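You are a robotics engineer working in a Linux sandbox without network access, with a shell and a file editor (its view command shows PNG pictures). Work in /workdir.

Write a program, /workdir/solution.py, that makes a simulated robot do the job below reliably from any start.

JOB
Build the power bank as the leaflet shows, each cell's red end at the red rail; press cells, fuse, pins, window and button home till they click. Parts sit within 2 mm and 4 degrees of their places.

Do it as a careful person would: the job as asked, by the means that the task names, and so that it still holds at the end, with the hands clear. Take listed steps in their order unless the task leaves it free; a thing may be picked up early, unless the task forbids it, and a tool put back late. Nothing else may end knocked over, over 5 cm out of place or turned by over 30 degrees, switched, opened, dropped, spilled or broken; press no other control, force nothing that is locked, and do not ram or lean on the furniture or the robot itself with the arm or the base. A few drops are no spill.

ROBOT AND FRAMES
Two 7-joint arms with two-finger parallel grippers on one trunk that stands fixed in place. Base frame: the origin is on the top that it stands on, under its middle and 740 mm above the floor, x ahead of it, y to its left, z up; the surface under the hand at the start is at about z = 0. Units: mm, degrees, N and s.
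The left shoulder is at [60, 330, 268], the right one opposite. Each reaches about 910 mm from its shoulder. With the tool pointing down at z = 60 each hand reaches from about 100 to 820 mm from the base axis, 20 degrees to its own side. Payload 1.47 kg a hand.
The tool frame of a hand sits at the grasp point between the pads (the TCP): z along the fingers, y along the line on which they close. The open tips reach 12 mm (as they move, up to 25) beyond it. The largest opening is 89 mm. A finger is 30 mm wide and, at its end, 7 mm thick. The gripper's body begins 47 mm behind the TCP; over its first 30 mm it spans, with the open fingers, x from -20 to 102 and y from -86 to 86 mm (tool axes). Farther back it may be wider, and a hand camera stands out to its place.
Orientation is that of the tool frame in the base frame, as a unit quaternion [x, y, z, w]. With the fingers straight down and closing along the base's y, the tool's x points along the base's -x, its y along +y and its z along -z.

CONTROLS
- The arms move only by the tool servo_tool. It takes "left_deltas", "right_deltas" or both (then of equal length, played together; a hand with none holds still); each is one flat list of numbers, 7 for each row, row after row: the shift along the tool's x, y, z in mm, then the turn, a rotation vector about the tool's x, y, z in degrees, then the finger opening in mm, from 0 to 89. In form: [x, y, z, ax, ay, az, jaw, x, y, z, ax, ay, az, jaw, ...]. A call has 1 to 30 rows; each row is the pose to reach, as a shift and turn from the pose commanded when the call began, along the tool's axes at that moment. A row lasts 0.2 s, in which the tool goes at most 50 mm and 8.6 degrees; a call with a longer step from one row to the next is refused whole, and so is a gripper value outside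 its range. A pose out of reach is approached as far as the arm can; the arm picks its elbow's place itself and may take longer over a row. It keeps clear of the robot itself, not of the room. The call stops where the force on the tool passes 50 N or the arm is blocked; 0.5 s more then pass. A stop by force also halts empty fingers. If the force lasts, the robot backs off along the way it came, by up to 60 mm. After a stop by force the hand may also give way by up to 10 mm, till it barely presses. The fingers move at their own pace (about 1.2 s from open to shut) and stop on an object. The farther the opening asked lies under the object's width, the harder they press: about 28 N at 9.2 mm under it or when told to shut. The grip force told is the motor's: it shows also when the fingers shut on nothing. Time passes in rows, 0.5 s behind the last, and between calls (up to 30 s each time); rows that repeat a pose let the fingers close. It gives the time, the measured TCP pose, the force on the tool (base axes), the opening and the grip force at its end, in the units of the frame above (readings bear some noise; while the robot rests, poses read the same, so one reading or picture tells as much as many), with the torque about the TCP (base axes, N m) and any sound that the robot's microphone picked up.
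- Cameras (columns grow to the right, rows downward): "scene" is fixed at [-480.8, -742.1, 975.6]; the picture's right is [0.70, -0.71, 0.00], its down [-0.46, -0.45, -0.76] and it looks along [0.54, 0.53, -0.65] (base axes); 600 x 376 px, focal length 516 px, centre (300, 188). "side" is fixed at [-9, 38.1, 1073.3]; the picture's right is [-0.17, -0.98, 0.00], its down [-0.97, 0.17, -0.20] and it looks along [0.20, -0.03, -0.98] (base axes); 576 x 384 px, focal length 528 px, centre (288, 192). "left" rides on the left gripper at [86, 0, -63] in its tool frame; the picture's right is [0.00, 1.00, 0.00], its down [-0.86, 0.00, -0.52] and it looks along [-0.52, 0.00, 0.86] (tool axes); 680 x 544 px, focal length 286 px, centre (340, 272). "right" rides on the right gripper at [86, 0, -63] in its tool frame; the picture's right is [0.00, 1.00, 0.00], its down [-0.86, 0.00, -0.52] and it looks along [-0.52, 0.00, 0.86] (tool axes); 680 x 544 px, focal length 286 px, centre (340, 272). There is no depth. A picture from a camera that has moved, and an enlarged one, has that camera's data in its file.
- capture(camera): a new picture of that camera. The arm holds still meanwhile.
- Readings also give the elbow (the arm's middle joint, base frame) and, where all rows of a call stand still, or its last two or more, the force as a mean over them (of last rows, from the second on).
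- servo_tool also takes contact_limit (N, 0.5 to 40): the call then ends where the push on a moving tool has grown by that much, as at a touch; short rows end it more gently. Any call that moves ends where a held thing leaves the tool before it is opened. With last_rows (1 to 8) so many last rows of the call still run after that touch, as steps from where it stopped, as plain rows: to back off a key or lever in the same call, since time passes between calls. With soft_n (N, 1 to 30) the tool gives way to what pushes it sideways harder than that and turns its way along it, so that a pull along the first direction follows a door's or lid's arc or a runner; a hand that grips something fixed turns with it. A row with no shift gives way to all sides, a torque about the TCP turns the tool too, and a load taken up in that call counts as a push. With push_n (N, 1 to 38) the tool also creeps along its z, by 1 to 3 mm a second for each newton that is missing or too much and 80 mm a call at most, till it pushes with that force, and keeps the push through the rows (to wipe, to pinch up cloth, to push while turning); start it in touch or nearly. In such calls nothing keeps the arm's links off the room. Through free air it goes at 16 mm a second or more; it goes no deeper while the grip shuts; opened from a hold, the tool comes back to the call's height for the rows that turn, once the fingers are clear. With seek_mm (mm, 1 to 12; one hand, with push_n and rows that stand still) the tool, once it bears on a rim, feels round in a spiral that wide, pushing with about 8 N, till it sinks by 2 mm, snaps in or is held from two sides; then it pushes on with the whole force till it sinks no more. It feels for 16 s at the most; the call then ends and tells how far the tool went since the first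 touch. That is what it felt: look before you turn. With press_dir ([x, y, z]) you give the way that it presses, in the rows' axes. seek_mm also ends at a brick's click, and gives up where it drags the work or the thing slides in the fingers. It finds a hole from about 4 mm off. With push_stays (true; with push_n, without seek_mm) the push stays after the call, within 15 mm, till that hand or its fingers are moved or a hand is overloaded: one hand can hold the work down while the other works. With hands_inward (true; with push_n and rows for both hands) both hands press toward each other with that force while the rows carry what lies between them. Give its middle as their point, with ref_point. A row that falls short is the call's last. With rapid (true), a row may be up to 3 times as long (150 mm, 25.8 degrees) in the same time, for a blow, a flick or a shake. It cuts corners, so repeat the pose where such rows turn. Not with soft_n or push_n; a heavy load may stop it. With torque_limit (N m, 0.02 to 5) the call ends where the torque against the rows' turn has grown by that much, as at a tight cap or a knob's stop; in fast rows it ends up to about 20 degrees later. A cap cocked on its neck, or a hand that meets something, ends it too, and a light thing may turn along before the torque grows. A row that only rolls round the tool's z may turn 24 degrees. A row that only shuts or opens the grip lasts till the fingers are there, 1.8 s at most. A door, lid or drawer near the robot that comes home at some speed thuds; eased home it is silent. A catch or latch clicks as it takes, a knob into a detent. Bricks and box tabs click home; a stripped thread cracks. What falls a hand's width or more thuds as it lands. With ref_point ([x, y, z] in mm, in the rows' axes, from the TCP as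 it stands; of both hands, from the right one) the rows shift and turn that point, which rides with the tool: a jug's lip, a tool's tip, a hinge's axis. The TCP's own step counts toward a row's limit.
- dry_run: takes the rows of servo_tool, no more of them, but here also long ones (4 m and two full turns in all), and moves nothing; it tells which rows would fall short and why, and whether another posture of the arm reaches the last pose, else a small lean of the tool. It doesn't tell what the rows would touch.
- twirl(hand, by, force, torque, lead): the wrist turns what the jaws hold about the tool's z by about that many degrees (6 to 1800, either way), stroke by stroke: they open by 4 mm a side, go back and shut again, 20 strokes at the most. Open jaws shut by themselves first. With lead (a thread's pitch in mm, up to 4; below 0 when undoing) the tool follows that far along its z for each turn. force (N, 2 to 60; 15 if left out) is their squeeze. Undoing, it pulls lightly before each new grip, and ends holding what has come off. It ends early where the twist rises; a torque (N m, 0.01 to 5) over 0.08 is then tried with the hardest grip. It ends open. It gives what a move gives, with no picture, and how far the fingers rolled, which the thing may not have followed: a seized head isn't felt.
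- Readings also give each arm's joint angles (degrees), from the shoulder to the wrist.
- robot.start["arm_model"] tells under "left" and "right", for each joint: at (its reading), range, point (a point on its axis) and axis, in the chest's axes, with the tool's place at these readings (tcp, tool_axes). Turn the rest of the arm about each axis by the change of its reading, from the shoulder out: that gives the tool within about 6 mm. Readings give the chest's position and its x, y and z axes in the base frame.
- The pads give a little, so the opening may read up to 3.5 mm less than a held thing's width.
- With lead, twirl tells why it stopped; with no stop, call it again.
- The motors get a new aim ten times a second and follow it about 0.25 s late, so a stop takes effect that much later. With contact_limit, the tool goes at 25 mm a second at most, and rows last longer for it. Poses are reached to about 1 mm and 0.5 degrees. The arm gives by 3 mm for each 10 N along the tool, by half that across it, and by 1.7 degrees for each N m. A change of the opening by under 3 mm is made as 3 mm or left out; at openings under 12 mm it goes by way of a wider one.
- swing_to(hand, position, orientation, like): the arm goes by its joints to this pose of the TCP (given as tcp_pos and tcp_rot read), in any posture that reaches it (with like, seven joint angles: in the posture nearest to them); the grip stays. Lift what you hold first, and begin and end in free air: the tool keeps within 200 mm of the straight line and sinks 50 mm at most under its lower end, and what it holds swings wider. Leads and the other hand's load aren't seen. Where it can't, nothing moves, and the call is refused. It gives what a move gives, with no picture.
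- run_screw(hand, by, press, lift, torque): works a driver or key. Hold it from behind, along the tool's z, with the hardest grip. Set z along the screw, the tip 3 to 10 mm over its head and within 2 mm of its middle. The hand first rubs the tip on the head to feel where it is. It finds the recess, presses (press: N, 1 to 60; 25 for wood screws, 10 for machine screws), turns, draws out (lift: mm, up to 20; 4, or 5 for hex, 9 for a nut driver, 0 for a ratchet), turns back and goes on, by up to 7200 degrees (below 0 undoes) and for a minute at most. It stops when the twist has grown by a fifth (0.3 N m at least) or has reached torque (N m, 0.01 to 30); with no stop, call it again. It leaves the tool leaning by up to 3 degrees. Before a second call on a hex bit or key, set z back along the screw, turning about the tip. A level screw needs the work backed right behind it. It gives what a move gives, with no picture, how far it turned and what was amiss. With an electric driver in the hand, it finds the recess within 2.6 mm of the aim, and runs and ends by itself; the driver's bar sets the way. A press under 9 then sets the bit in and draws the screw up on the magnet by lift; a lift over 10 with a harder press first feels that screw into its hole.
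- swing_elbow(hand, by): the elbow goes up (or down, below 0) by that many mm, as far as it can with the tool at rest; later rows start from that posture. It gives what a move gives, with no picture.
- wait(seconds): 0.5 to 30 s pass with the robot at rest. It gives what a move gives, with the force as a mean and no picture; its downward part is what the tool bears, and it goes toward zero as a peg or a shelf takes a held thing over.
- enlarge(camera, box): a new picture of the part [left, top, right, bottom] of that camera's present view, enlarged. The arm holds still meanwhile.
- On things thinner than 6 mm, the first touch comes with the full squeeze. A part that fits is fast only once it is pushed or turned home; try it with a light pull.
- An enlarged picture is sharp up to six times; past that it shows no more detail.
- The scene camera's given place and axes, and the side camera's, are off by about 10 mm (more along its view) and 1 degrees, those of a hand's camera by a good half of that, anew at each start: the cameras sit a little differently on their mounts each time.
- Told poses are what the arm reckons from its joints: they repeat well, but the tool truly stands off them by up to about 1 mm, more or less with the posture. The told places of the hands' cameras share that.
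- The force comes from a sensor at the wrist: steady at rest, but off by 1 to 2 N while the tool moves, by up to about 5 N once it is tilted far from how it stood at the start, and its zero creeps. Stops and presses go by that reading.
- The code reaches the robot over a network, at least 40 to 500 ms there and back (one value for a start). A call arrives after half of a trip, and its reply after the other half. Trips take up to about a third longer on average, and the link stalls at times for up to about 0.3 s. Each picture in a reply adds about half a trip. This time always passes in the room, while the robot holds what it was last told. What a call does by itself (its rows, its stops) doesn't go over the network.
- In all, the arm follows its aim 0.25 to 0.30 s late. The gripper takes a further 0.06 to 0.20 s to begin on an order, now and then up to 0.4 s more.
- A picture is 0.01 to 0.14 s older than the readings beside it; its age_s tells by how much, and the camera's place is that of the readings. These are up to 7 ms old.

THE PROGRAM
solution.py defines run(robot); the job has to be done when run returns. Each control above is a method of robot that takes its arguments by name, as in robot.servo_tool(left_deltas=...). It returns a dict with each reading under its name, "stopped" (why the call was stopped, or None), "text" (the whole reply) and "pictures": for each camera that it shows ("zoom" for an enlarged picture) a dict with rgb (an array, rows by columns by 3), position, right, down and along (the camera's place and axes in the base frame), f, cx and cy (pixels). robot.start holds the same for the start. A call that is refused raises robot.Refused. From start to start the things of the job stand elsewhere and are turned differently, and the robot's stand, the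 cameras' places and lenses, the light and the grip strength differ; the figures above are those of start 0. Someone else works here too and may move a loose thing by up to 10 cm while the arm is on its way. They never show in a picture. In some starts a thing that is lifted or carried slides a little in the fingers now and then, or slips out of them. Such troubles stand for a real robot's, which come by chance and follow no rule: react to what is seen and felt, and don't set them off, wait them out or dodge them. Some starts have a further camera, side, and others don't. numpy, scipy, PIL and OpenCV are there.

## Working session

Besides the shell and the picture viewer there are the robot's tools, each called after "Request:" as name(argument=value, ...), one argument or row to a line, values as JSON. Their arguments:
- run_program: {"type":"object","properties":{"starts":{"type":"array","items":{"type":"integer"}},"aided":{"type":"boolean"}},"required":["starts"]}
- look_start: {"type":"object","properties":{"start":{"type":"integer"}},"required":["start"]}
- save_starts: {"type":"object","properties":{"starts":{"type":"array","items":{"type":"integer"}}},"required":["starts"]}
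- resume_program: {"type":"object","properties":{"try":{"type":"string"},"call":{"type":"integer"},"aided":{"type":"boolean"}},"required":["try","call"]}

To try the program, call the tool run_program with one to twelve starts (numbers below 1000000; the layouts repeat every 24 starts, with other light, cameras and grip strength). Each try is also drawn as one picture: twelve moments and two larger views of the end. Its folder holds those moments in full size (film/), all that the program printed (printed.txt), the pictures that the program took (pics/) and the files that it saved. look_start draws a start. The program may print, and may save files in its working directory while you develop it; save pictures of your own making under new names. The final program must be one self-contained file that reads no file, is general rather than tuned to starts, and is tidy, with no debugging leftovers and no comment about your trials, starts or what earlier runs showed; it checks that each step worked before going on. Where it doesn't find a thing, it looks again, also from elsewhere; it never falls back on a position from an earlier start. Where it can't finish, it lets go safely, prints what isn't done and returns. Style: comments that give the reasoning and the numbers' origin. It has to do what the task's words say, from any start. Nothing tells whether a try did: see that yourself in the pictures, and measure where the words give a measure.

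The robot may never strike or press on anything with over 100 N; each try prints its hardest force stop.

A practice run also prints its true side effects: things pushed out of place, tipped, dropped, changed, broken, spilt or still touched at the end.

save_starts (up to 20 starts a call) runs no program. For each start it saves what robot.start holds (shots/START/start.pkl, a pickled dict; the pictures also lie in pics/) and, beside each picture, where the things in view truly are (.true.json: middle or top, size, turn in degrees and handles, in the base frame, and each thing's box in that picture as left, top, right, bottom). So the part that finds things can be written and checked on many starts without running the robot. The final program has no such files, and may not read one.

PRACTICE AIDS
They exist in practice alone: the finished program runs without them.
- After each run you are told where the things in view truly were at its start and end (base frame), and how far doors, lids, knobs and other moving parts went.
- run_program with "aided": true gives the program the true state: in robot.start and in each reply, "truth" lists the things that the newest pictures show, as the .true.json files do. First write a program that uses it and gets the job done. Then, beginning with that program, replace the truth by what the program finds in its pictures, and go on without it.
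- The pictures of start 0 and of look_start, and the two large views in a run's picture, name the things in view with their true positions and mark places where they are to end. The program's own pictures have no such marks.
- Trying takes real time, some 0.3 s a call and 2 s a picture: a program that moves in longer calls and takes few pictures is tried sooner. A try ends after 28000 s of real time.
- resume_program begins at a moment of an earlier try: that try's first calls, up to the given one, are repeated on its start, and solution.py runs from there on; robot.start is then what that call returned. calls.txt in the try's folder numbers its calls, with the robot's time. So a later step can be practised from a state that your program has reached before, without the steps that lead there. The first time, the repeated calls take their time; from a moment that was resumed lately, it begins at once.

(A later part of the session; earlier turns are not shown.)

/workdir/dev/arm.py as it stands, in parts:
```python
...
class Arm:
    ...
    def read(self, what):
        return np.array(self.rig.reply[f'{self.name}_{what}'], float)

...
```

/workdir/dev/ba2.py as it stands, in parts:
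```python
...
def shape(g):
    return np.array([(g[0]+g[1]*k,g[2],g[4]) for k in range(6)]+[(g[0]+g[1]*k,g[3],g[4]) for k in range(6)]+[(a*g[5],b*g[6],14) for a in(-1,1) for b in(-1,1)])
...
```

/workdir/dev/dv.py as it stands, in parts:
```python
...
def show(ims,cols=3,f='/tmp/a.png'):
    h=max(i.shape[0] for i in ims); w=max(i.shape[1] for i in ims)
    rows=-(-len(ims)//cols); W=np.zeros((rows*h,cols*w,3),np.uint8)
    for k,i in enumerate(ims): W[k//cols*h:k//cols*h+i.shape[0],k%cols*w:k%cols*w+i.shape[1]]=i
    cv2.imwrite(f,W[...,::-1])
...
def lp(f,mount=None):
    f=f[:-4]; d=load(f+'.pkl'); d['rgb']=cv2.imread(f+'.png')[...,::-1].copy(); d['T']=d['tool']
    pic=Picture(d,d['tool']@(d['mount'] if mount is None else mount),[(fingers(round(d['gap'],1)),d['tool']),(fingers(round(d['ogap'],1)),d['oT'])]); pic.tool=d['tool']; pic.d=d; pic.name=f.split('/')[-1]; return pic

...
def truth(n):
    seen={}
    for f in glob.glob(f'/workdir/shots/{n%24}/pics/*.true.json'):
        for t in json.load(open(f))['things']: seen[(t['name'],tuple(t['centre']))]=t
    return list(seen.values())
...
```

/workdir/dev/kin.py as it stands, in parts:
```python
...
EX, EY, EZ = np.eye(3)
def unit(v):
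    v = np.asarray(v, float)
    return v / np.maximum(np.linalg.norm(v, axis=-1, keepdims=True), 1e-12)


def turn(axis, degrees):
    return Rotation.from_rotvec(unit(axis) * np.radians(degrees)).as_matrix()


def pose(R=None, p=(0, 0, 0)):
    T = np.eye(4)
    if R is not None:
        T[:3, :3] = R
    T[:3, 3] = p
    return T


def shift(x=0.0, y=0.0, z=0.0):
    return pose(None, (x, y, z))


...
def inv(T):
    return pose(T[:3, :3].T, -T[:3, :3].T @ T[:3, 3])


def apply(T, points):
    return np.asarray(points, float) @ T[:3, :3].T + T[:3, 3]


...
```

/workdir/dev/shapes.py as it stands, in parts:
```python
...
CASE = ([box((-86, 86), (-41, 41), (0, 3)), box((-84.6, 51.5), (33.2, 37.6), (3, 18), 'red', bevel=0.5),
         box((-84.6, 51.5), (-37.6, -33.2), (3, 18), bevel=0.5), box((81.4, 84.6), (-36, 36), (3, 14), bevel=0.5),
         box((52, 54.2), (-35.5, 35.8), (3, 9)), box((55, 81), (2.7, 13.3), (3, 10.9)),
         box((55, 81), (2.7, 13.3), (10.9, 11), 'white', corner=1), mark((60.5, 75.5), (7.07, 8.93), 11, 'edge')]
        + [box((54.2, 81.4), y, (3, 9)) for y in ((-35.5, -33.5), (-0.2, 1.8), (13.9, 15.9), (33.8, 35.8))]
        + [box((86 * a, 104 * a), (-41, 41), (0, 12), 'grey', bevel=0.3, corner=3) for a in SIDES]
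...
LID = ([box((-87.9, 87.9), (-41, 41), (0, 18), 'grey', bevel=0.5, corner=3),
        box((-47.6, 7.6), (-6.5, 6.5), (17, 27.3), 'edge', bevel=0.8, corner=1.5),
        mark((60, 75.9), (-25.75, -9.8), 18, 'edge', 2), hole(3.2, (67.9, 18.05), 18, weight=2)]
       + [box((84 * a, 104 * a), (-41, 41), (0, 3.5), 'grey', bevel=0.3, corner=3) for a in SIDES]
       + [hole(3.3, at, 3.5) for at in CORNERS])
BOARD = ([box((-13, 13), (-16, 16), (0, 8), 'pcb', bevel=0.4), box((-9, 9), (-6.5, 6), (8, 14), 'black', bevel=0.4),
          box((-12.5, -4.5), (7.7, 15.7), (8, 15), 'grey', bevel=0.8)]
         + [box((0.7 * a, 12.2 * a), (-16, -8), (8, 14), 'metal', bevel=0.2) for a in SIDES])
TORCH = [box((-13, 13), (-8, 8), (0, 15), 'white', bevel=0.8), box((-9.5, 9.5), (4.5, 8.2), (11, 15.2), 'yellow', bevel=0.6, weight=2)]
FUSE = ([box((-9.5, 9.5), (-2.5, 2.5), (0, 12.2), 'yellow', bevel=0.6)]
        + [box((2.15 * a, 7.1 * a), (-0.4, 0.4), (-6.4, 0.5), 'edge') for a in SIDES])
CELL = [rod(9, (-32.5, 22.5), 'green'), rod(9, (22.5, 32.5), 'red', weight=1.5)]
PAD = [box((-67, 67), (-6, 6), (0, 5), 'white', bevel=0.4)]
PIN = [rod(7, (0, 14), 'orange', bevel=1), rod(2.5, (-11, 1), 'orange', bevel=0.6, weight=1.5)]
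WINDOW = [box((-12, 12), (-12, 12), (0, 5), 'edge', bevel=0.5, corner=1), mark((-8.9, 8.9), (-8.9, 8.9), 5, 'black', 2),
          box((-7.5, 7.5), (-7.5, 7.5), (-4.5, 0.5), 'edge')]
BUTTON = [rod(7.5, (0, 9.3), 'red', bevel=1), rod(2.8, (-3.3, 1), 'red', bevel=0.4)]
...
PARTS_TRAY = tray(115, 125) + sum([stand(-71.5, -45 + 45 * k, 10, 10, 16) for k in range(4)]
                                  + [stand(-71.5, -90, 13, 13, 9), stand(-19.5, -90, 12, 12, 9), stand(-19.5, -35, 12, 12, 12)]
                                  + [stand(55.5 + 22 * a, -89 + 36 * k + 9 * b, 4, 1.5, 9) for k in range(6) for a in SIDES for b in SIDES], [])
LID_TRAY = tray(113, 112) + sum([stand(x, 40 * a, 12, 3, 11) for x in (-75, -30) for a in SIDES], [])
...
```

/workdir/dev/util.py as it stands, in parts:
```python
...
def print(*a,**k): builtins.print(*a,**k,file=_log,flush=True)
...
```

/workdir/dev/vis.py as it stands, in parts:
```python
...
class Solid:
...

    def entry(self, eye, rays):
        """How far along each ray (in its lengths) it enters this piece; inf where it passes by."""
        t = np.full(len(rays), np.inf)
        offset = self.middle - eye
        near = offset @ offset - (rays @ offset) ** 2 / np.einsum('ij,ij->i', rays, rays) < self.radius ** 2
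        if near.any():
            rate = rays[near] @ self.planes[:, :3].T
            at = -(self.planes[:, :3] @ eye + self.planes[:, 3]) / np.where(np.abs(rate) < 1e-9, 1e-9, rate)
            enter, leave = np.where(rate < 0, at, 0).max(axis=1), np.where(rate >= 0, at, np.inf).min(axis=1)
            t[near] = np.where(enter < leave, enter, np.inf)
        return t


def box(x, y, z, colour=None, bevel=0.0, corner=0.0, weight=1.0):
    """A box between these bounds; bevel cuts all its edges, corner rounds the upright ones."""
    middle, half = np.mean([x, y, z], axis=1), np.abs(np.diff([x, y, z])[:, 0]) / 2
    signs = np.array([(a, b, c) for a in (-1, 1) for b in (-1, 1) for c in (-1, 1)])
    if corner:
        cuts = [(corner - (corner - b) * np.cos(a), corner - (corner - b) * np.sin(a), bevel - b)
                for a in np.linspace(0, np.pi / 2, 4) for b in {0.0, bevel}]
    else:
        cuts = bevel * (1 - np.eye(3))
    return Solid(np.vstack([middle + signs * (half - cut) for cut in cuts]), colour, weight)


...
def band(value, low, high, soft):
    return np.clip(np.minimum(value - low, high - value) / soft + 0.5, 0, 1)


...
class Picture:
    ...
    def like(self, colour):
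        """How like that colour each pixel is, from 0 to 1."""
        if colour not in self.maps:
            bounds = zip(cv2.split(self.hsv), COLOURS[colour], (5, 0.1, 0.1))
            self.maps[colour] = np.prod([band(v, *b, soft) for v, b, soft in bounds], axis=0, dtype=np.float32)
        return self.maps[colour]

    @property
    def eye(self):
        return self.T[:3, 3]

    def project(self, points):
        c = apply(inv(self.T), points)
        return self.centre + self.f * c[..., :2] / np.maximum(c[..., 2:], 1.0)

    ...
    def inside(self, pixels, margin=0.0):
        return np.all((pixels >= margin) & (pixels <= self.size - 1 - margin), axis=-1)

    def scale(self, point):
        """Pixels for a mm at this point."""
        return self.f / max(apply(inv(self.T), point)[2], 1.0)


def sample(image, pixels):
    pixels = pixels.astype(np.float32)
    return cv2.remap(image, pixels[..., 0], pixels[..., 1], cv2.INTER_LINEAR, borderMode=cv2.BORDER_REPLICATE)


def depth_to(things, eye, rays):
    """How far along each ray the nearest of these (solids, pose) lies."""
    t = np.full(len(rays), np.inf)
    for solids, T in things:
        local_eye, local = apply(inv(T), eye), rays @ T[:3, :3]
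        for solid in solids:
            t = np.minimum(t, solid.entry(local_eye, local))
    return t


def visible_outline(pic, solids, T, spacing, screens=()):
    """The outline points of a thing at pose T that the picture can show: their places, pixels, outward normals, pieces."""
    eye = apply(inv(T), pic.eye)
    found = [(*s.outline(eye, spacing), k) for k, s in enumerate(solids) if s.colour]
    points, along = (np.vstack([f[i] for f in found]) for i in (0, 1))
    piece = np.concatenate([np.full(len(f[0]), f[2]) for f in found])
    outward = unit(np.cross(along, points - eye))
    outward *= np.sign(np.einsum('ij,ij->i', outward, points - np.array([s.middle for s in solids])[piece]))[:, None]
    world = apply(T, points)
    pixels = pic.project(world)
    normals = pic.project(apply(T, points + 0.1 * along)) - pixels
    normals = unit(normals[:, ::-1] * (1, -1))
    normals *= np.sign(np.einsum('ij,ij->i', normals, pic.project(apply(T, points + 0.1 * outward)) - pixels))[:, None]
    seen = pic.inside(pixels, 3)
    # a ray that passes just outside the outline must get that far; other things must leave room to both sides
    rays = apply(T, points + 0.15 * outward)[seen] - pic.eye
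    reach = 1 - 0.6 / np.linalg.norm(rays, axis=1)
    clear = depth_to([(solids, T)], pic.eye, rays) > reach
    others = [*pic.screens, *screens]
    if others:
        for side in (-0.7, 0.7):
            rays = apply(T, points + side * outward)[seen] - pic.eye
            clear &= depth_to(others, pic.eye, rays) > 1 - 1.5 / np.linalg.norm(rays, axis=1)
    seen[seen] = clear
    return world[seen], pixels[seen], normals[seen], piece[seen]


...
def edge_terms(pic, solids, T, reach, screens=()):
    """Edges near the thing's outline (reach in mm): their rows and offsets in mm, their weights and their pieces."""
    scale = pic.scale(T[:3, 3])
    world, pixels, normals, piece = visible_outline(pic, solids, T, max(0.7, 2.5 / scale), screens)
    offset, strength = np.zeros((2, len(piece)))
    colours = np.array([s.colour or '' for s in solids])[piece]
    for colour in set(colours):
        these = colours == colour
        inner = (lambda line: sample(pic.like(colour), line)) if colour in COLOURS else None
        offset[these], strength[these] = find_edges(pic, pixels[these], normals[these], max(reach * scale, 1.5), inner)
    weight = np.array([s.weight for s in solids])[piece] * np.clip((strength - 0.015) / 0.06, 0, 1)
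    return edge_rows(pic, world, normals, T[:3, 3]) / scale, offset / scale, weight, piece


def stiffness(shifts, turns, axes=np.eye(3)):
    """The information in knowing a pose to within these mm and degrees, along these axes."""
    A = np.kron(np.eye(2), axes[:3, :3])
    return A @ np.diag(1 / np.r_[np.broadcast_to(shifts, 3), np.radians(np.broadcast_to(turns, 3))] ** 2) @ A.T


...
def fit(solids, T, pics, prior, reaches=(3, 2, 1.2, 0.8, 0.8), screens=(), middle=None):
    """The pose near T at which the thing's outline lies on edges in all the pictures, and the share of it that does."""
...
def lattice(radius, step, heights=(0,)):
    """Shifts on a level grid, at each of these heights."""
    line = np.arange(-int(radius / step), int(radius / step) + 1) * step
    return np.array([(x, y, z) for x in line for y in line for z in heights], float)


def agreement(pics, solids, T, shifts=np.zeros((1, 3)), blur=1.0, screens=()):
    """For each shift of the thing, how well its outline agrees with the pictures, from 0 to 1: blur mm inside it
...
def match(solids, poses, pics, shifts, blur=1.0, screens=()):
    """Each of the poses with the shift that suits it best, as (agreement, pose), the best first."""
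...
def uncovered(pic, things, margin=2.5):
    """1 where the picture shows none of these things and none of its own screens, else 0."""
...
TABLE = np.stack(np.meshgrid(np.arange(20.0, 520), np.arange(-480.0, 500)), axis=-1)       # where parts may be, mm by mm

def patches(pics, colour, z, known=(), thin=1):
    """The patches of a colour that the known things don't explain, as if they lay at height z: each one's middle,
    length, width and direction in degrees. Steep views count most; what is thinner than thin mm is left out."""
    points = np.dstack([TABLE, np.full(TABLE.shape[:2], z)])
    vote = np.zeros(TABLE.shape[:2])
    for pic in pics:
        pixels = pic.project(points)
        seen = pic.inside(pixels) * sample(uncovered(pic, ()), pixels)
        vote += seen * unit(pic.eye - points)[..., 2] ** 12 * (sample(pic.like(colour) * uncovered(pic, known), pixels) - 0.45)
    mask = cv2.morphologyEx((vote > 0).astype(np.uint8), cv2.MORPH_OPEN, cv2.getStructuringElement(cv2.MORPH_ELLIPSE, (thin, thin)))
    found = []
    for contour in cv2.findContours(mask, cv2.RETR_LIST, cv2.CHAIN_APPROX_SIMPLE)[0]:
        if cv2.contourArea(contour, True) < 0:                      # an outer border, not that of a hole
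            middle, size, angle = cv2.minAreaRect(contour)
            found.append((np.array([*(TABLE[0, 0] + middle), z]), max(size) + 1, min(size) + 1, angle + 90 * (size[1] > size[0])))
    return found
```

View /tmp/a.png

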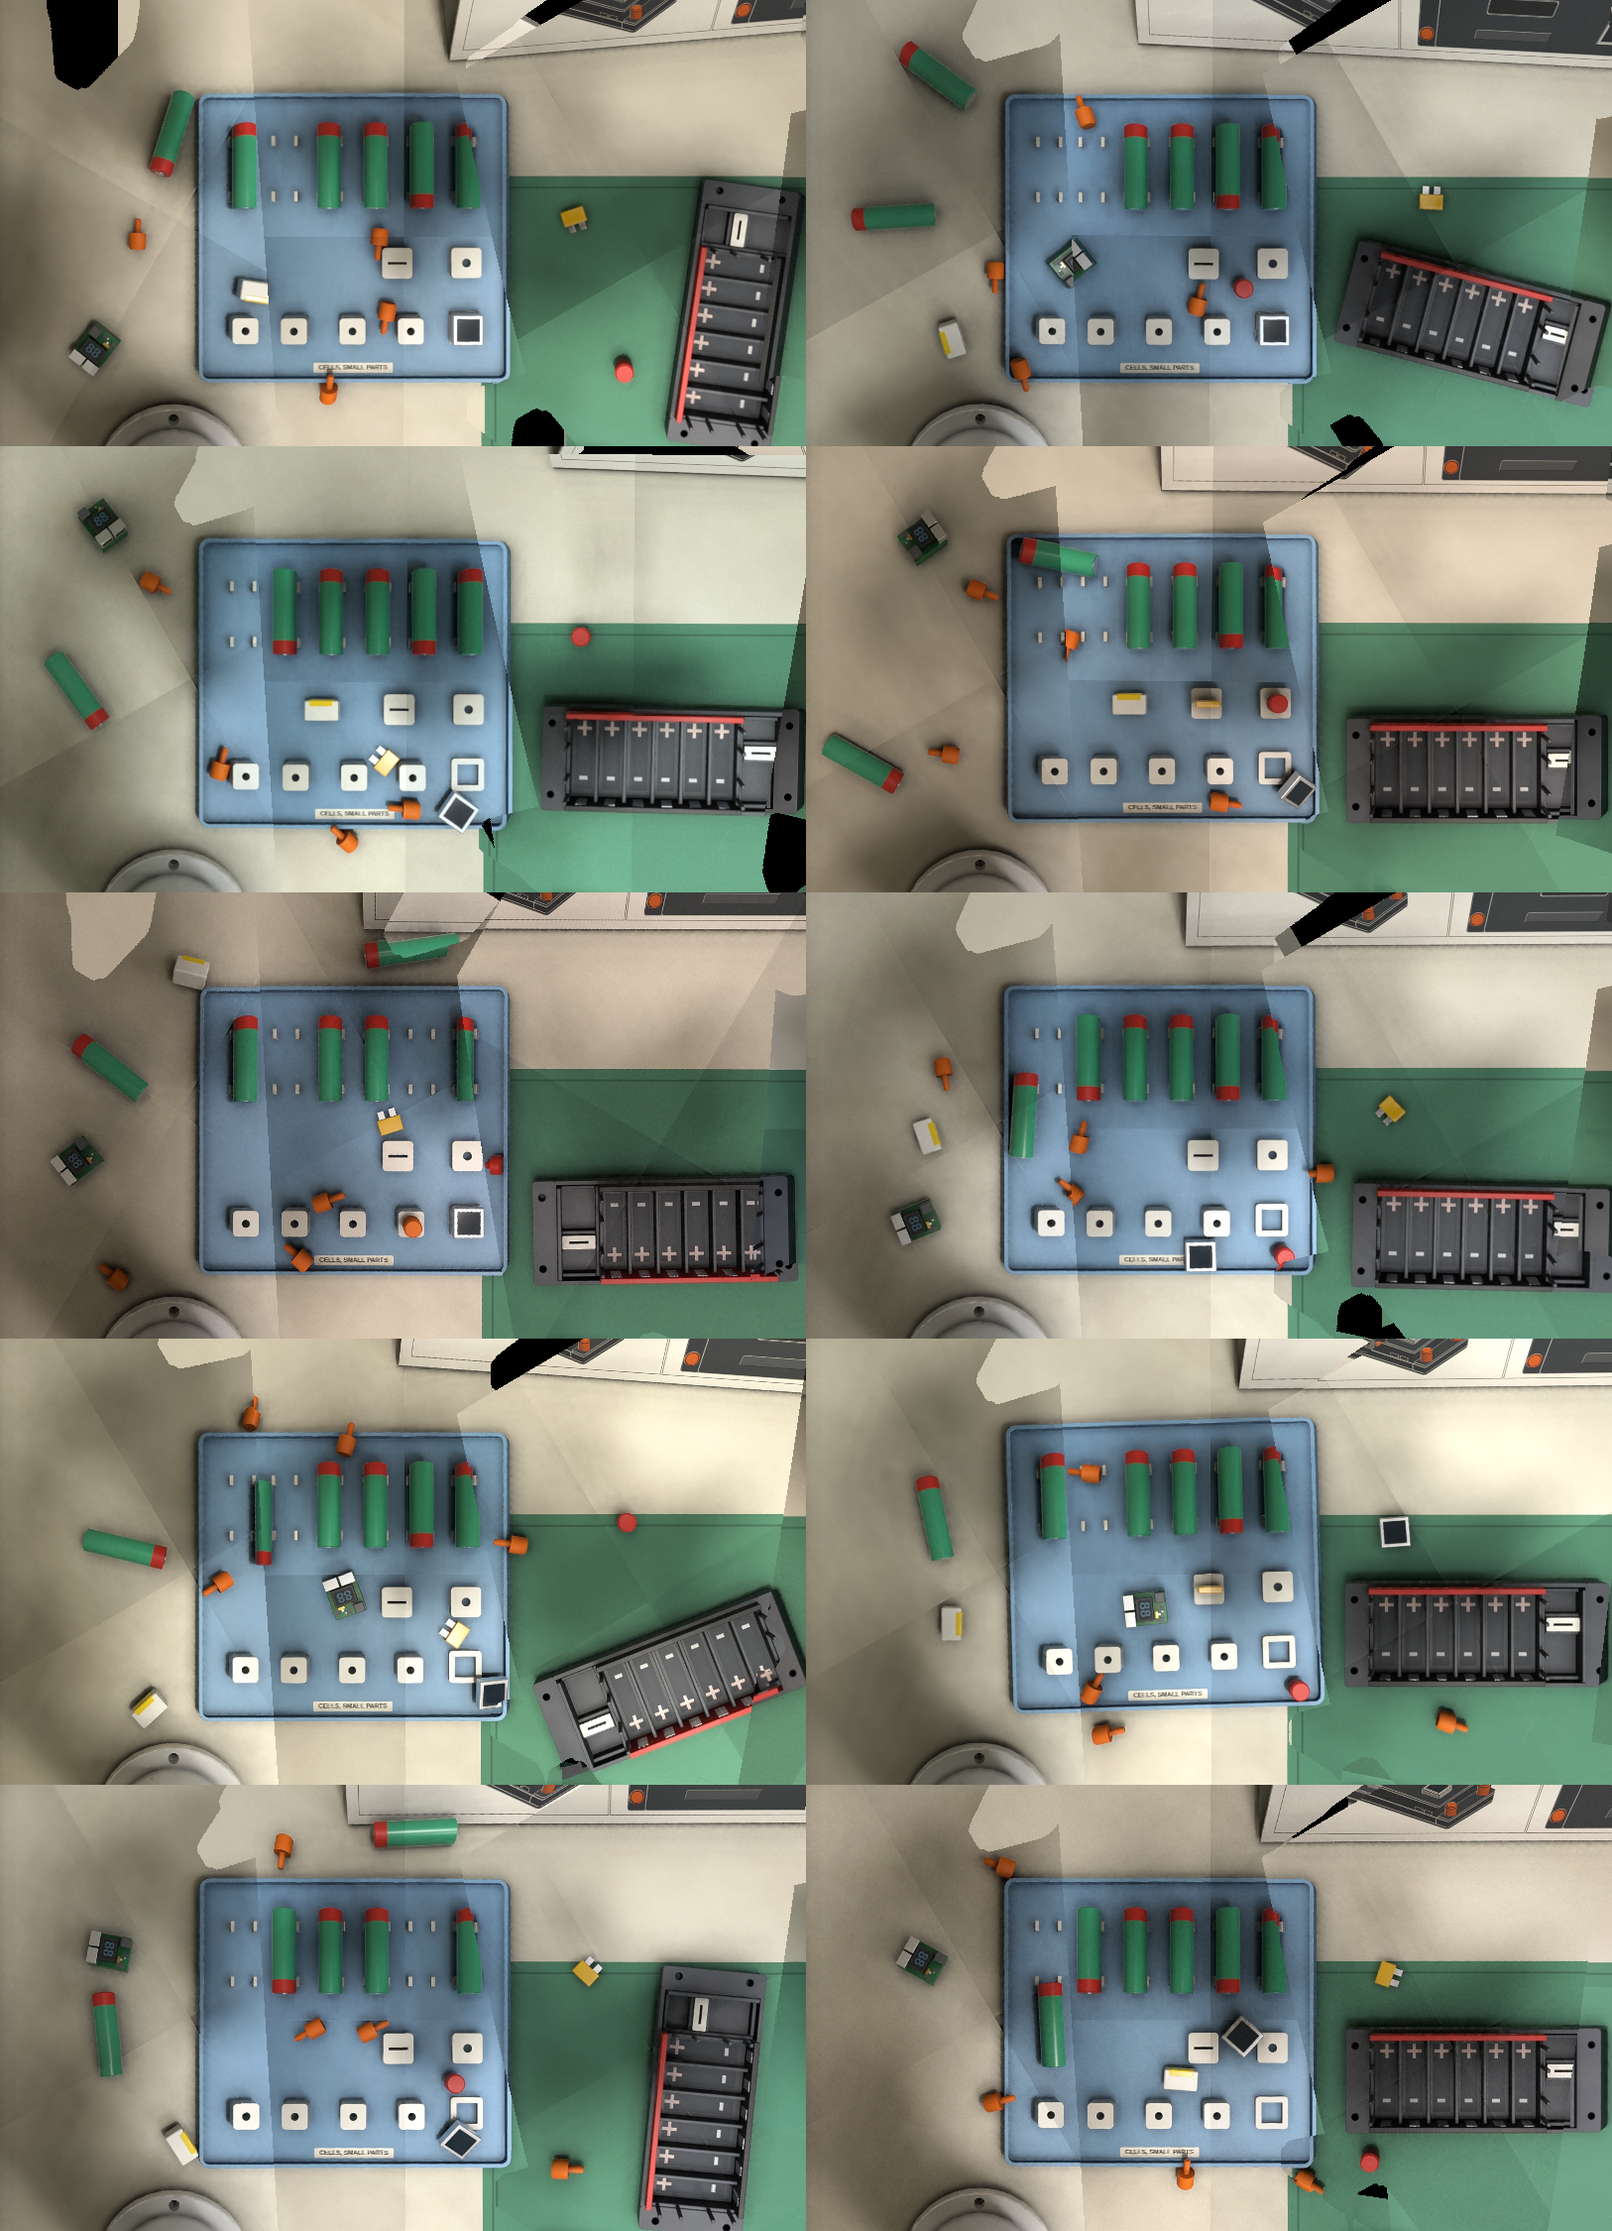

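```bash
cd /workdir/dev; python3 - <<'E'
s=open('vis.py').read()
a=s.index("    def entry(self, eye, rays):"); b=s.index("def box(")
s=s[:a]+'''    def entry(self, eye, rays):
        """How far along each ray (in its lengths) it enters this piece; inf where it passes by."""
        rate = rays @ self.planes[:, :3].T
        at = -(self.planes[:, :3] @ eye + self.planes[:, 3]) / np.where(np.abs(rate) < 1e-9, 1e-9, rate)
        enter, leave = np.where(rate < -1e-9, at, 0).max(axis=1), np.where(rate >= -1e-9, at, np.inf).min(axis=1)
        return np.where(enter < leave, enter, np.inf)


'''+s[b:]
a=s.index("def depth_to("); b=s.index("def visible_outline(")
s=s[:a]+'''def depth_to(things, eye, rays):
    """How far along each ray the nearest of these (solids, pose) lies."""
    t, ways = np.full(len(rays), np.inf), unit(rays)
    for solids, T in things:
        local_eye, local = apply(inv(T), eye), rays @ T[:3, :3]
        offsets = apply(T, [s.middle for s in solids]) - eye
        misses = (offsets ** 2).sum(axis=1)[:, None] - (offsets @ ways.T) ** 2
        near = misses < np.array([[s.radius ** 2] for s in solids])
        for k in np.nonzero(near.any(axis=1))[0]:
            t[near[k]] = np.minimum(t[near[k]], solids[k].entry(local_eye, local[near[k]]))
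    return t


'''+s[b:]
s=s.replace("""            rays = apply(T, points + side * outward)[seen] - pic.eye
            clear &= depth_to(others, pic.eye, rays) > 1 - 1.5 / np.linalg.norm(rays, axis=1)
""","""XX""").replace("""        for side in (-0.7, 0.7):
XX""","""        rays = np.vstack([apply(T, points + side * outward)[seen] for side in (-0.7, 0.7)]) - pic.eye
        clear &= (depth_to(others, pic.eye, rays) > 1 - 1.5 / np.linalg.norm(rays, axis=1)).reshape(2, -1).all(axis=0)
""")
s=s.replace("""        for colour in set(colours):
            these = colours == colour
            at =""","""        for colour in sorted(set(colours)):
            these = colours == colour
            at =""")
open('vis.py','w').write(s)
E
cat > find.py <<'E'
#IMPORTS
from eye import *
#END

UPRIGHT, LYING = np.eye(3), turn(EY, 90)


class Thing:
    """A thing on the table, and how to find it: by a patch of this colour and length (mm) round this spot of it, which
    lies at about that height when it rests in one of these ways. period: the turn after which it looks the same."""

    def __init__(self, name, solids, colour, spot, height, lengths, rests=(UPRIGHT,), period=360, thin=3):
        self.name, self.solids, self.colour, self.spot, self.height = name, solids, colour, np.array(spot, float), height
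        self.lengths, self.rests, self.period, self.thin = lengths, rests, period, thin
        self.points = np.vstack([s.points for s in solids])
        self.middle = (self.points.min(axis=0) + self.points.max(axis=0)) / 2
        self.radius = np.linalg.norm(self.points - self.middle, axis=1).max()
        self.T = None

    @property
    def place(self):
        return apply(self.T, self.middle)

    def candidates(self, pics, known):
        """Poses at which the pictures may show this thing, as (agreement, pose), the best first."""
        found, big = [], self.radius > 50
        for middle, length, _, angle in patches(pics, self.colour, self.height, known, self.thin):
            if self.lengths[0] < length < self.lengths[1]:
                yaws = [angle + a + d for a in range(0, self.period, 90) for d in (-2, 0, 2)] if big else range(0, self.period, 20)
                poses = [pose(turn(EZ, yaw) @ rest, middle) @ shift(*-self.spot) for rest in self.rests for yaw in yaws]
                views = best_views(pics, middle)
                shifts = lattice(15, 2.5) if big else lattice(6, 1.5, (-4, 0, 4))
                for score, T in match(self.solids, poses, views, shifts, blur=1.8)[:1 if big else 3]:
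                    if score > 0.12:
                        T = fit(self.solids, T, views, stiffness((10, 10, 2), (0.02, 0.02, 10) if big else 12), screens=known)[0]
                        found.append((agreement(views, self.solids, T, screens=known)[0], T))
        return sorted(found, key=lambda f: -f[0])


def best_views(pics, point, n=3):
    """The pictures that show this point, the steepest first."""
    showing = [pic for pic in pics if pic.inside(pic.project(point))]
    return sorted(showing or pics, key=lambda pic: -unit(pic.eye - point)[2])[:n]


def all_things():
    leaning = [turn(EY, a) for a in (0, 70, 90, 110, 180)]
    return ([Thing('case', CASE, 'red', (-16.5, 35.4, 18), 18, (70, 160), thin=1),
             Thing('parts tray', PARTS_TRAY, 'blue', (0, 0, 4), 4, (200, 300)),
             Thing('lid tray', LID_TRAY, 'blue', (0, 0, 4), 4, (200, 300)),
             Thing('lid', LID, 'grey', (0, 0, 18), 22, (150, 240), thin=21)]
            + [Thing('pad', PAD, 'white', (0, 0, 5), 16, (100, 160), period=180, thin=7) for _ in range(2)]
            + [Thing('cell', CELL, 'red', (0, 0, 27.5), 15, (10, 45), [turn(EY, a) for a in (78, 90, 102)]) for _ in range(6)]
            + [Thing('pin', PIN, 'orange', (0, 0, 7), 12, (8, 45), leaning, thin=5) for _ in range(4)]
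            + [Thing('button', BUTTON, 'red', (0, 0, 5), 10, (8, 30), leaning),
               Thing('torch', TORCH, 'yellow', (0, 6.5, 13.5), 15, (8, 30), thin=1),
               Thing('fuse', FUSE, 'yellow', (0, 0, 6), 8, (8, 30), (UPRIGHT, turn(EX, 90))),
               Thing('board', BOARD, 'black', (0, 0, 12), 14, (8, 50), thin=5),
               Thing('window', WINDOW, 'black', (0, 0, 5), 13, (10, 35), thin=7)])
E
cat > tf.py <<'E'
from dv import *
from find import *
import time
NAMES={'case':'power bank case','lid':'power bank lid','pad':'cell pad','cell':'round cell','pin':'corner pin','torch':'torch module','fuse':'flat fuse','board':'socket board'}
def one(run,n,verbose=True):
    pics=[lp(f) for f in sorted(glob.glob(f'/workdir/runs/{run}_start{n}/p*sur.png'))]
    things=all_things(); tr=truth(n); t0=time.time(); out=f'{n}: '
    for name in dict.fromkeys(t.name for t in things):
        group=[t for t in things if t.name==name]; known=[(t.solids,t.T) for t in things if t.T is not None]
        C=group[0].candidates(pics,known); got=[]; nxt=0
        for s,T in C:
            p=apply(T,group[0].middle)
            if all(np.linalg.norm(p-t.place)>12 for t in got):
                if len(got)==len(group): nxt=s; break
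                t=group[len(got)]; t.T=T; t.score=s; got.append(t)
        err=[min([np.linalg.norm(t.place-x['centre']) for x in tr if x['name']==NAMES.get(name)] or [0]) for t in got]
        if name=='pin': err=sorted(err)[:3]
        out+=f"{name} {min([t.score for t in got] or [0]):.2f}/{nxt:.2f}"+(f" e{max(err):.0f}" if got and name in NAMES else '')+(' MISSING' if len(got)<len(group) else '')+'; '
    print(out,round(time.time()-t0),flush=True)
    pickle.dump([(t.name,t.T) for t in things],open(f'/tmp/found{n}.pkl','wb'))
    return things,pics
if __name__=='__main__':
    from multiprocessing import Pool
    def f(a): one(*a.split(':')[:1],int(a.split(':')[1]))
    cv2.setNumThreads(1)
    with Pool(2) as p: p.map(f,sys.argv[1:],1)
E
export OMP_NUM_THREADS=1 OPENBLAS_NUM_THREADS=1; time python3 tf.py 015:2 016:{1,3,4,5,6,7,8,9,10,11,12}
```

```text
2: case 0.69/0.00 e1; parts tray 0.40/0.14; lid tray 0.52/0.00; lid 0.00/0.00 MISSING; pad 0.00/0.00 MISSING; cell 0.26/0.00 e211 MISSING; pin 0.37/0.30 e478; button 0.00/0.00 MISSING; torch 0.64/0.29 e2; fuse 0.93/0.00 e1; board 0.55/0.31 e3; window 0.82/0.47;  10
1: case 0.80/0.00 e1; parts tray 0.46/0.13; lid tray 0.60/0.00; lid 0.40/0.00 e204; pad 0.00/0.00 MISSING; cell 0.17/0.00 e233 MISSING; pin 0.44/0.40 e12; button 0.00/0.00 MISSING; torch 0.27/0.00 e261; fuse 0.00/0.00 MISSING; board 0.56/0.32 e1; window 0.50/0.47;  12
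3: case 0.79/0.00 e1; parts tray 0.49/0.14; lid tray 0.58/0.00; lid 0.24/0.16 e225; pad 0.11/0.00 e450 MISSING; cell 0.26/0.00 e167 MISSING; pin 0.25/0.00 e197 MISSING; button 0.00/0.00 MISSING; torch 0.67/0.42 e2; fuse 0.92/0.00 e1; board 0.35/0.23 e294; window 0.24/0.21;  9
4: case 0.70/0.00 e1; parts tray 0.39/0.16; lid tray 0.54/0.00; lid 0.44/0.00 e169; pad 0.00/0.00 MISSING; cell 0.26/0.00 e110 MISSING; pin 0.54/0.52 e461; button 0.00/0.00 MISSING; torch 0.00/0.00 MISSING; fuse 0.00/0.00 MISSING; board 0.62/0.31 e5; window 0.43/0.00;  7
5: case 0.67/0.00 e1; parts tray 0.46/0.16; lid tray 0.60/0.00; lid 0.26/0.00 e239; pad 0.00/0.00 MISSING; cell 0.20/0.00 e192 MISSING; pin 0.43/0.00 e243 MISSING; button 0.00/0.00 MISSING; torch 0.00/0.00 MISSING; fuse 0.00/0.00 MISSING; board 0.66/0.28 e2; window 0.54/0.00;  10
6: case 0.80/0.00 e1; parts tray 0.49/0.13; lid tray 0.60/0.00; lid 0.29/0.00 e241; pad 0.07/0.00 e745 MISSING; cell 0.22/0.00 e114 MISSING; pin 0.42/0.29 e304; button 0.00/0.00 MISSING; torch 0.70/0.00 e2; fuse 0.00/0.00 MISSING; board 0.60/0.25 e0; window 0.49/0.45;  11
7: case 0.74/0.00 e1; parts tray 0.39/0.13; lid tray 0.53/0.00; lid 0.27/0.00 e207; pad 0.00/0.00 MISSING; cell 0.00/0.00 MISSING; pin 0.49/0.40 e287; button 0.00/0.00 MISSING; torch 0.60/0.24 e5; fuse 0.83/0.00 e1; board 0.55/0.23 e3; window 0.51/0.47;  11
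8: case 0.73/0.00 e1; parts tray 0.43/0.14; lid tray 0.59/0.00; lid 0.34/0.00 e205; pad 0.00/0.00 MISSING; cell 0.20/0.00 e137 MISSING; pin 0.49/0.47 e205; button 0.00/0.00 MISSING; torch 0.61/0.44 e1; fuse 0.00/0.00 MISSING; board 0.22/0.19 e515; window 0.47/0.46;  11
9: case 0.83/0.00 e1; parts tray 0.40/0.16; lid tray 0.59/0.00; lid 0.38/0.00 e192; pad 0.00/0.00 MISSING; cell 0.77/0.00 e7 MISSING; pin 0.40/0.37 e284; button 0.56/0.00; torch 0.68/0.00 e1; fuse 0.00/0.00 MISSING; board 0.27/0.25 e209; window 0.42/0.00;  11
10: case 0.71/0.00 e0; parts tray 0.52/0.15; lid tray 0.56/0.00; lid 0.00/0.00 MISSING; pad 0.00/0.00 MISSING; cell 0.14/0.00 e166 MISSING; pin 0.49/0.37 e192; button 0.00/0.00 MISSING; torch 0.54/0.27 e2; fuse 0.66/0.00 e0; board 0.60/0.28 e3; window 0.55/0.46;  13
11: case 0.80/0.00 e1; parts tray 0.40/0.15; lid tray 0.56/0.00; lid 0.30/0.00 e181; pad 0.00/0.00 MISSING; cell 0.19/0.00 e208 MISSING; pin 0.46/0.41 e2; button 0.00/0.00 MISSING; torch 0.26/0.00 e188; fuse 0.00/0.00 MISSING; board 0.57/0.26 e2; window 0.41/0.33;  12
12: case 0.81/0.00 e0; parts tray 0.43/0.14; lid tray 0.51/0.00; lid 0.00/0.00 MISSING; pad 0.00/0.00 MISSING; cell 0.20/0.00 e390 MISSING; pin 0.30/0.00 e411; button 0.00/0.00 MISSING; torch 0.31/0.00 e210; fuse 0.00/0.00 MISSING; board 0.64/0.27 e1; window 0.83/0.50;  12
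real	1m9.090s
user	2m11.360s
sys	0m1.398s
```

```bash
cd /workdir/dev; python3 - <<'E'
s=open('find.py').read()
s=s.replace("""        for middle, length, _, angle in patches(pics, self.colour, self.height, known, self.thin):""",
"""        alike = [(solids, T) for solids, T in known if any(s.colour == self.colour for s in solids[:len(solids) * (solids not in (LID_TRAY, PARTS_TRAY))])]
        for middle, length, _, angle in patches(pics, self.colour, self.height, alike, self.thin):""")
open('find.py','w').write(s)
E
export OMP_NUM_THREADS=1 OPENBLAS_NUM_THREADS=1; time python3 tf.py 015:2 016:{1,3,4,5,6,7,8,9,10,11,12} | sed 's/case.*lid tray/../'
```

```text
2: .. 0.52/0.27; lid 0.78/0.00 e2; pad 0.00/0.00 MISSING; cell 0.60/0.26 e2; pin 0.79/0.51 e8; button 0.63/0.00; torch 0.64/0.29 e2; fuse 0.93/0.00 e1; board 0.55/0.29 e3; window 0.82/0.47;  21
1: .. 0.60/0.28; lid 0.81/0.40 e1; pad 0.00/0.00 MISSING; cell 0.61/0.45 e2; pin 0.81/0.53 e1; button 0.69/0.65; torch 0.27/0.00 e261; fuse 0.00/0.00 MISSING; board 0.56/0.32 e1; window 0.59/0.51;  24
4: .. 0.54/0.28; lid 0.77/0.44 e1; pad 0.00/0.00 MISSING; cell 0.63/0.26 e5; pin 0.75/0.64 e3; button 0.77/0.61; torch 0.71/0.00 e1; fuse 0.00/0.00 MISSING; board 0.62/0.28 e5; window 0.63/0.43;  17
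3: .. 0.58/0.42; lid 0.80/0.24 e1; pad 0.11/0.00 e450 MISSING; cell 0.56/0.30 e9; pin 0.83/0.39 e1; button 0.84/0.40; torch 0.67/0.42 e2; fuse 0.92/0.00 e1; board 0.62/0.30 e0; window 0.74/0.44;  21
5: .. 0.60/0.39; lid 0.83/0.26 e1; pad 0.77/0.00 e1 MISSING; cell 0.64/0.27 e7; pin 0.82/0.43 e2; button 0.89/0.37; torch 0.70/0.61 e2; fuse 0.79/0.00 e2; board 0.66/0.34 e2; window 0.57/0.54;  21
6: .. 0.60/0.34; lid 0.73/0.29 e1; pad 0.83/0.07 e2; cell 0.56/0.28 e4; pin 0.66/0.64 e8; button 0.58/0.31; torch 0.70/0.46 e2; fuse 0.91/0.00 e0; board 0.60/0.28 e0; window 0.66/0.49;  25
7: .. 0.53/0.33; lid 0.63/0.27 e2; pad 0.00/0.00 MISSING; cell 0.59/0.25 e3; pin 0.82/0.60 e2; button 0.66/0.33; torch 0.60/0.24 e5; fuse 0.83/0.00 e1; board 0.55/0.28 e3; window 0.80/0.51;  21
8: .. 0.59/0.30; lid 0.78/0.34 e1; pad 0.34/0.00 e317 MISSING; cell 0.68/0.22 e2; pin 0.81/0.53 e2; button 0.87/0.00; torch 0.61/0.44 e1; fuse 0.00/0.00 MISSING; board 0.36/0.23 e140; window 0.47/0.46;  21
9: .. 0.59/0.21; lid 0.80/0.38 e1; pad 0.72/0.00 e1 MISSING; cell 0.68/0.27 e7; pin 0.80/0.42 e1; button 0.72/0.56; torch 0.68/0.51 e1; fuse 0.00/0.00 MISSING; board 0.27/0.26 e209; window 0.42/0.38;  22
10: .. 0.56/0.23; lid 0.61/0.00 e1; pad 0.73/0.00 e1; cell 0.58/0.25 e2; pin 0.84/0.50 e1; button 0.80/0.35; torch 0.54/0.27 e2; fuse 0.66/0.00 e0; board 0.60/0.31 e3; window 0.89/0.50;  21
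12: .. 0.51/0.38; lid 0.72/0.00 e1; pad 0.00/0.00 MISSING; cell 0.70/0.28 e6; pin 0.83/0.49 e2; button 0.65/0.64; torch 0.67/0.31 e1; fuse 0.83/0.00 e0; board 0.64/0.24 e1; window 0.83/0.50;  22
11: .. 0.56/0.26; lid 0.84/0.30 e1; pad 0.14/0.00 e465 MISSING; cell 0.70/0.24 e4; pin 0.79/0.46 e13; button 0.66/0.57; torch 0.69/0.26 e1; fuse 0.93/0.00 e1; board 0.57/0.32 e2; window 0.94/0.41;  27
real	2m14.192s
user	4m22.033s
sys	0m1.727s
```

```bash
cd /workdir/dev; cat > /tmp/v.py <<'E'
import sys; sys.path.insert(0,'/workdir/dev')
from dv import *
from find import *
def crop(p,P,r=22,n=150):
    u=p.project(np.array(P,float)); h=r*p.scale(P); g=np.linspace(-h,h,n); px=np.dstack(np.meshgrid(u[0]+g,u[1]+g)); return sample(p.rgb,px).copy(),px
ims=[]
for n,name in [(1,'flat fuse'),(4,'flat fuse'),(8,'flat fuse'),(9,'flat fuse'),(1,'torch module'),(8,'socket board'),(9,'socket board'),(1,'cell pad'),(3,'cell pad'),(7,'cell pad'),(5,'flat fuse'),(10,'flat fuse')]:
    pics=[lp(f) for f in sorted(glob.glob(f'/workdir/runs/016_start{n}/p*sur.png'))]
    P=np.array([t for t in truth(n) if t['name']==name][0]['centre'])
    V=best_views(pics,P)
    for p in (V+V+V)[:3]:
        im,px=crop(p,P); h=sample(p.hsv,px)[75,75]; h2=sample(p.hsv,px)[10,75]
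        cv2.putText(im,f'{h[0]:.0f} {h[1]:.2f} {h[2]:.2f}',(2,145),0,.45,(255,0,255),1); cv2.putText(im,f'{h2[0]:.0f} {h2[1]:.2f} {h2[2]:.2f}',(2,12),0,.45,(255,0,255),1); ims.append(im)
show(ims,9)
E
python3 /tmp/v.py
```

```text
(no output)
```

View /tmp/a.png

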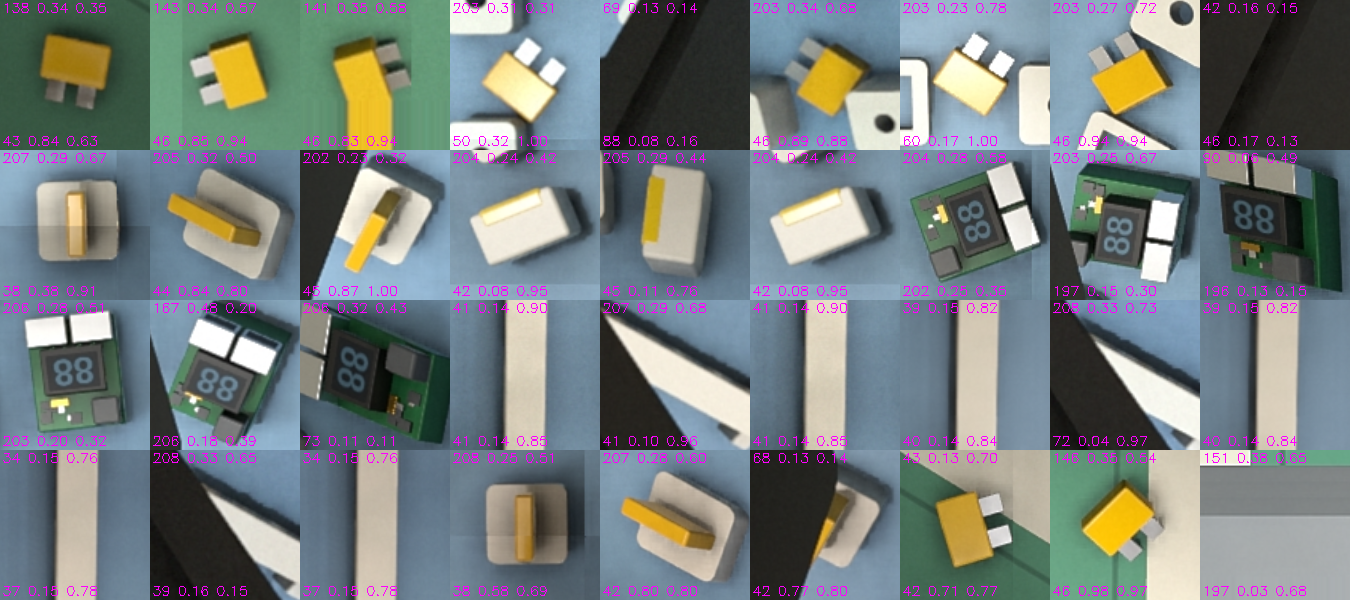

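```bash
cd /workdir/dev; python3 - <<'E'
s=open('vis.py').read()
s=s.replace("""            self.maps[colour] = np.prod([band(v, *b, soft) for v, b, soft in bounds], axis=0, dtype=np.float32)
""","""            self.maps[colour] = np.prod([band(v, *b, soft) for v, b, soft in bounds], axis=0, dtype=np.float32)
            if colour == 'white':                                   # in the glare the trays are nearly as pale
                self.maps[colour] *= 1 - self.like('blue')
""")
a=s.index("def patches(")
s=s[:a]+'''def patches(pics, colour, z, known=(), thin=1):
    """The patches of a colour that the known things don't explain, as if they lay at height z: each one's middle,
    length and direction in degrees. What is thinner than thin mm is left out. The pictures are taken together, as the
    fingers hide a part of each, and then one by one, as glare bleaches colours in some."""
    points, votes, found = np.dstack([TABLE, np.full(TABLE.shape[:2], z)]), [], []
    for pic in pics:
        pixels = pic.project(points)
        weight = pic.inside(pixels) * sample(uncovered(pic, ()), pixels) * unit(pic.eye - points)[..., 2] ** 6
        votes.append(weight * (sample(pic.like(colour) * uncovered(pic, known), pixels) - 0.45))
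    for vote in (sum(votes), *votes):
        mask = cv2.morphologyEx((vote > 0).astype(np.uint8), cv2.MORPH_OPEN, cv2.getStructuringElement(cv2.MORPH_ELLIPSE, (thin, thin)))
        for contour in cv2.findContours(mask, cv2.RETR_LIST, cv2.CHAIN_APPROX_SIMPLE)[0]:
            if cv2.contourArea(contour, True) < 0:                  # an outer border, not that of a hole
                middle, size, angle = cv2.minAreaRect(contour)
                found.append((np.array([*(TABLE[0, 0] + middle), z]), max(size) + 1, angle + 90 * (size[1] > size[0])))
    return found
'''
open('vis.py','w').write(s)
s=open('find.py').read()
s=s.replace("found, big = [], self.radius > 50","found, tried, big = [], [], self.radius > 50")
s=s.replace("for middle, length, _, angle in","for middle, length, angle in")
s=s.replace("""            if self.lengths[0] < length < self.lengths[1]:
""","""            if self.lengths[0] < length < self.lengths[1] and all(np.linalg.norm(middle - p) > 6 for p in tried):
                tried.append(middle)
""")
s=s.replace("""               Thing('torch', TORCH, 'yellow', (0, 6.5, 13.5), 15, (8, 30), thin=1),
               Thing('fuse', FUSE, 'yellow', (0, 0, 6), 8, (8, 30), (UPRIGHT, turn(EX, 90))),
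""","""               Thing('fuse', FUSE, 'yellow', (0, 0, 6), 8, (8, 35), (UPRIGHT, turn(EX, 90))),
               Thing('torch', TORCH, 'yellow', (0, 6.5, 13.5), 15, (8, 30), thin=1),
""")
open('find.py','w').write(s)
s=open('shapes.py').read()
s=s.replace("WINDOW = [box((-12, 12), (-12, 12), (0, 5), 'edge'","WINDOW = [box((-12, 12), (-12, 12), (0, 5), 'white'")
open('shapes.py','w').write(s)
E
export OMP_NUM_THREADS=1 OPENBLAS_NUM_THREADS=1; time python3 tf.py 015:2 016:{1,3,4,5,6,7,8,9,10,11,12} | sed 's/case.*lid tray/../'
```

```text
2: .. 0.56/0.31; lid 0.78/0.00 e2; pad 0.89/0.17 e1; cell 0.60/0.26 e2; pin 0.81/0.51 e8; button 0.62/0.00; fuse 0.93/0.54 e1; torch 0.64/0.00 e2; board 0.55/0.29 e3; window 0.73/0.34;  33
1: .. 0.64/0.38; lid 0.81/0.32 e1; pad 0.83/0.00 e2; cell 0.61/0.45 e1; pin 0.81/0.66 e1; button 0.69/0.65; fuse 0.92/0.38 e1; torch 0.62/0.00 e1; board 0.56/0.32 e1; window 0.62/0.57;  34
4: .. 0.56/0.25; lid 0.77/0.44 e1; pad 0.73/0.00 e1; cell 0.63/0.26 e5; pin 0.75/0.64 e3; button 0.76/0.61; fuse 0.62/0.55 e2; torch 0.70/0.00 e1; board 0.62/0.28 e5; window 0.57/0.54;  32
3: .. 0.60/0.42; lid 0.80/0.35 e1; pad 0.79/0.30 e2; cell 0.56/0.30 e9; pin 0.82/0.39 e1; button 0.84/0.40; fuse 0.92/0.44 e1; torch 0.67/0.42 e2; board 0.62/0.30 e0; window 0.65/0.45;  38
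5: .. 0.63/0.37; lid 0.83/0.30 e1; pad 0.83/0.22 e1; cell 0.64/0.27 e7; pin 0.82/0.43 e2; button 0.89/0.37; fuse 0.79/0.60 e2; torch 0.78/0.00 e2; board 0.66/0.34 e2; window 0.51/0.50;  37
6: .. 0.62/0.35; lid 0.73/0.29 e1; pad 0.74/0.23 e2; cell 0.55/0.26 e4; pin 0.68/0.64 e8; button 0.57/0.31; fuse 0.91/0.37 e0; torch 0.70/0.00 e2; board 0.60/0.28 e0; window 0.54/0.41;  43
7: .. 0.57/0.34; lid 0.63/0.28 e2; pad 0.75/0.36 e3; cell 0.60/0.25 e3; pin 0.71/0.60 e7; button 0.66/0.33; fuse 0.83/0.73 e1; torch 0.60/0.00 e5; board 0.55/0.28 e3; window 0.70/0.50;  31
8: .. 0.63/0.32; lid 0.78/0.33 e1; pad 0.65/0.34 e2; cell 0.67/0.22 e2; pin 0.82/0.53 e1; button 0.87/0.00; fuse 0.70/0.52 e2; torch 0.61/0.44 e1; board 0.59/0.36 e1; window 0.72/0.41;  33
9: .. 0.65/0.35; lid 0.80/0.38 e1; pad 0.85/0.11 e1; cell 0.68/0.49 e7; pin 0.80/0.42 e1; button 0.70/0.56; fuse 0.71/0.45 e204; torch 0.49/0.00 e207; board 0.55/0.40 e0; window 0.80/0.35;  40
10: .. 0.57/0.33; lid 0.61/0.22 e1; pad 0.76/0.15 e2; cell 0.58/0.26 e2; pin 0.61/0.50 e6; button 0.79/0.35; fuse 0.71/0.66 e352; torch 0.28/0.00 e354; board 0.60/0.32 e3; window 0.81/0.49;  31
12: .. 0.53/0.32; lid 0.72/0.00 e1; pad 0.62/0.11 e2; cell 0.71/0.31 e6; pin 0.83/0.49 e2; button 0.69/0.64; fuse 0.83/0.54 e0; torch 0.68/0.00 e1; board 0.64/0.25 e1; window 0.74/0.46;  35
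11: .. 0.60/0.36; lid 0.84/0.30 e1; pad 0.86/0.08 e2; cell 0.70/0.24 e4; pin 0.79/0.46 e13; button 0.66/0.57; fuse 0.93/0.44 e1; torch 0.74/0.00 e1; board 0.57/0.32 e2; window 0.85/0.34;  43
real	3m39.331s
user	7m6.873s
sys	0m3.105s
```

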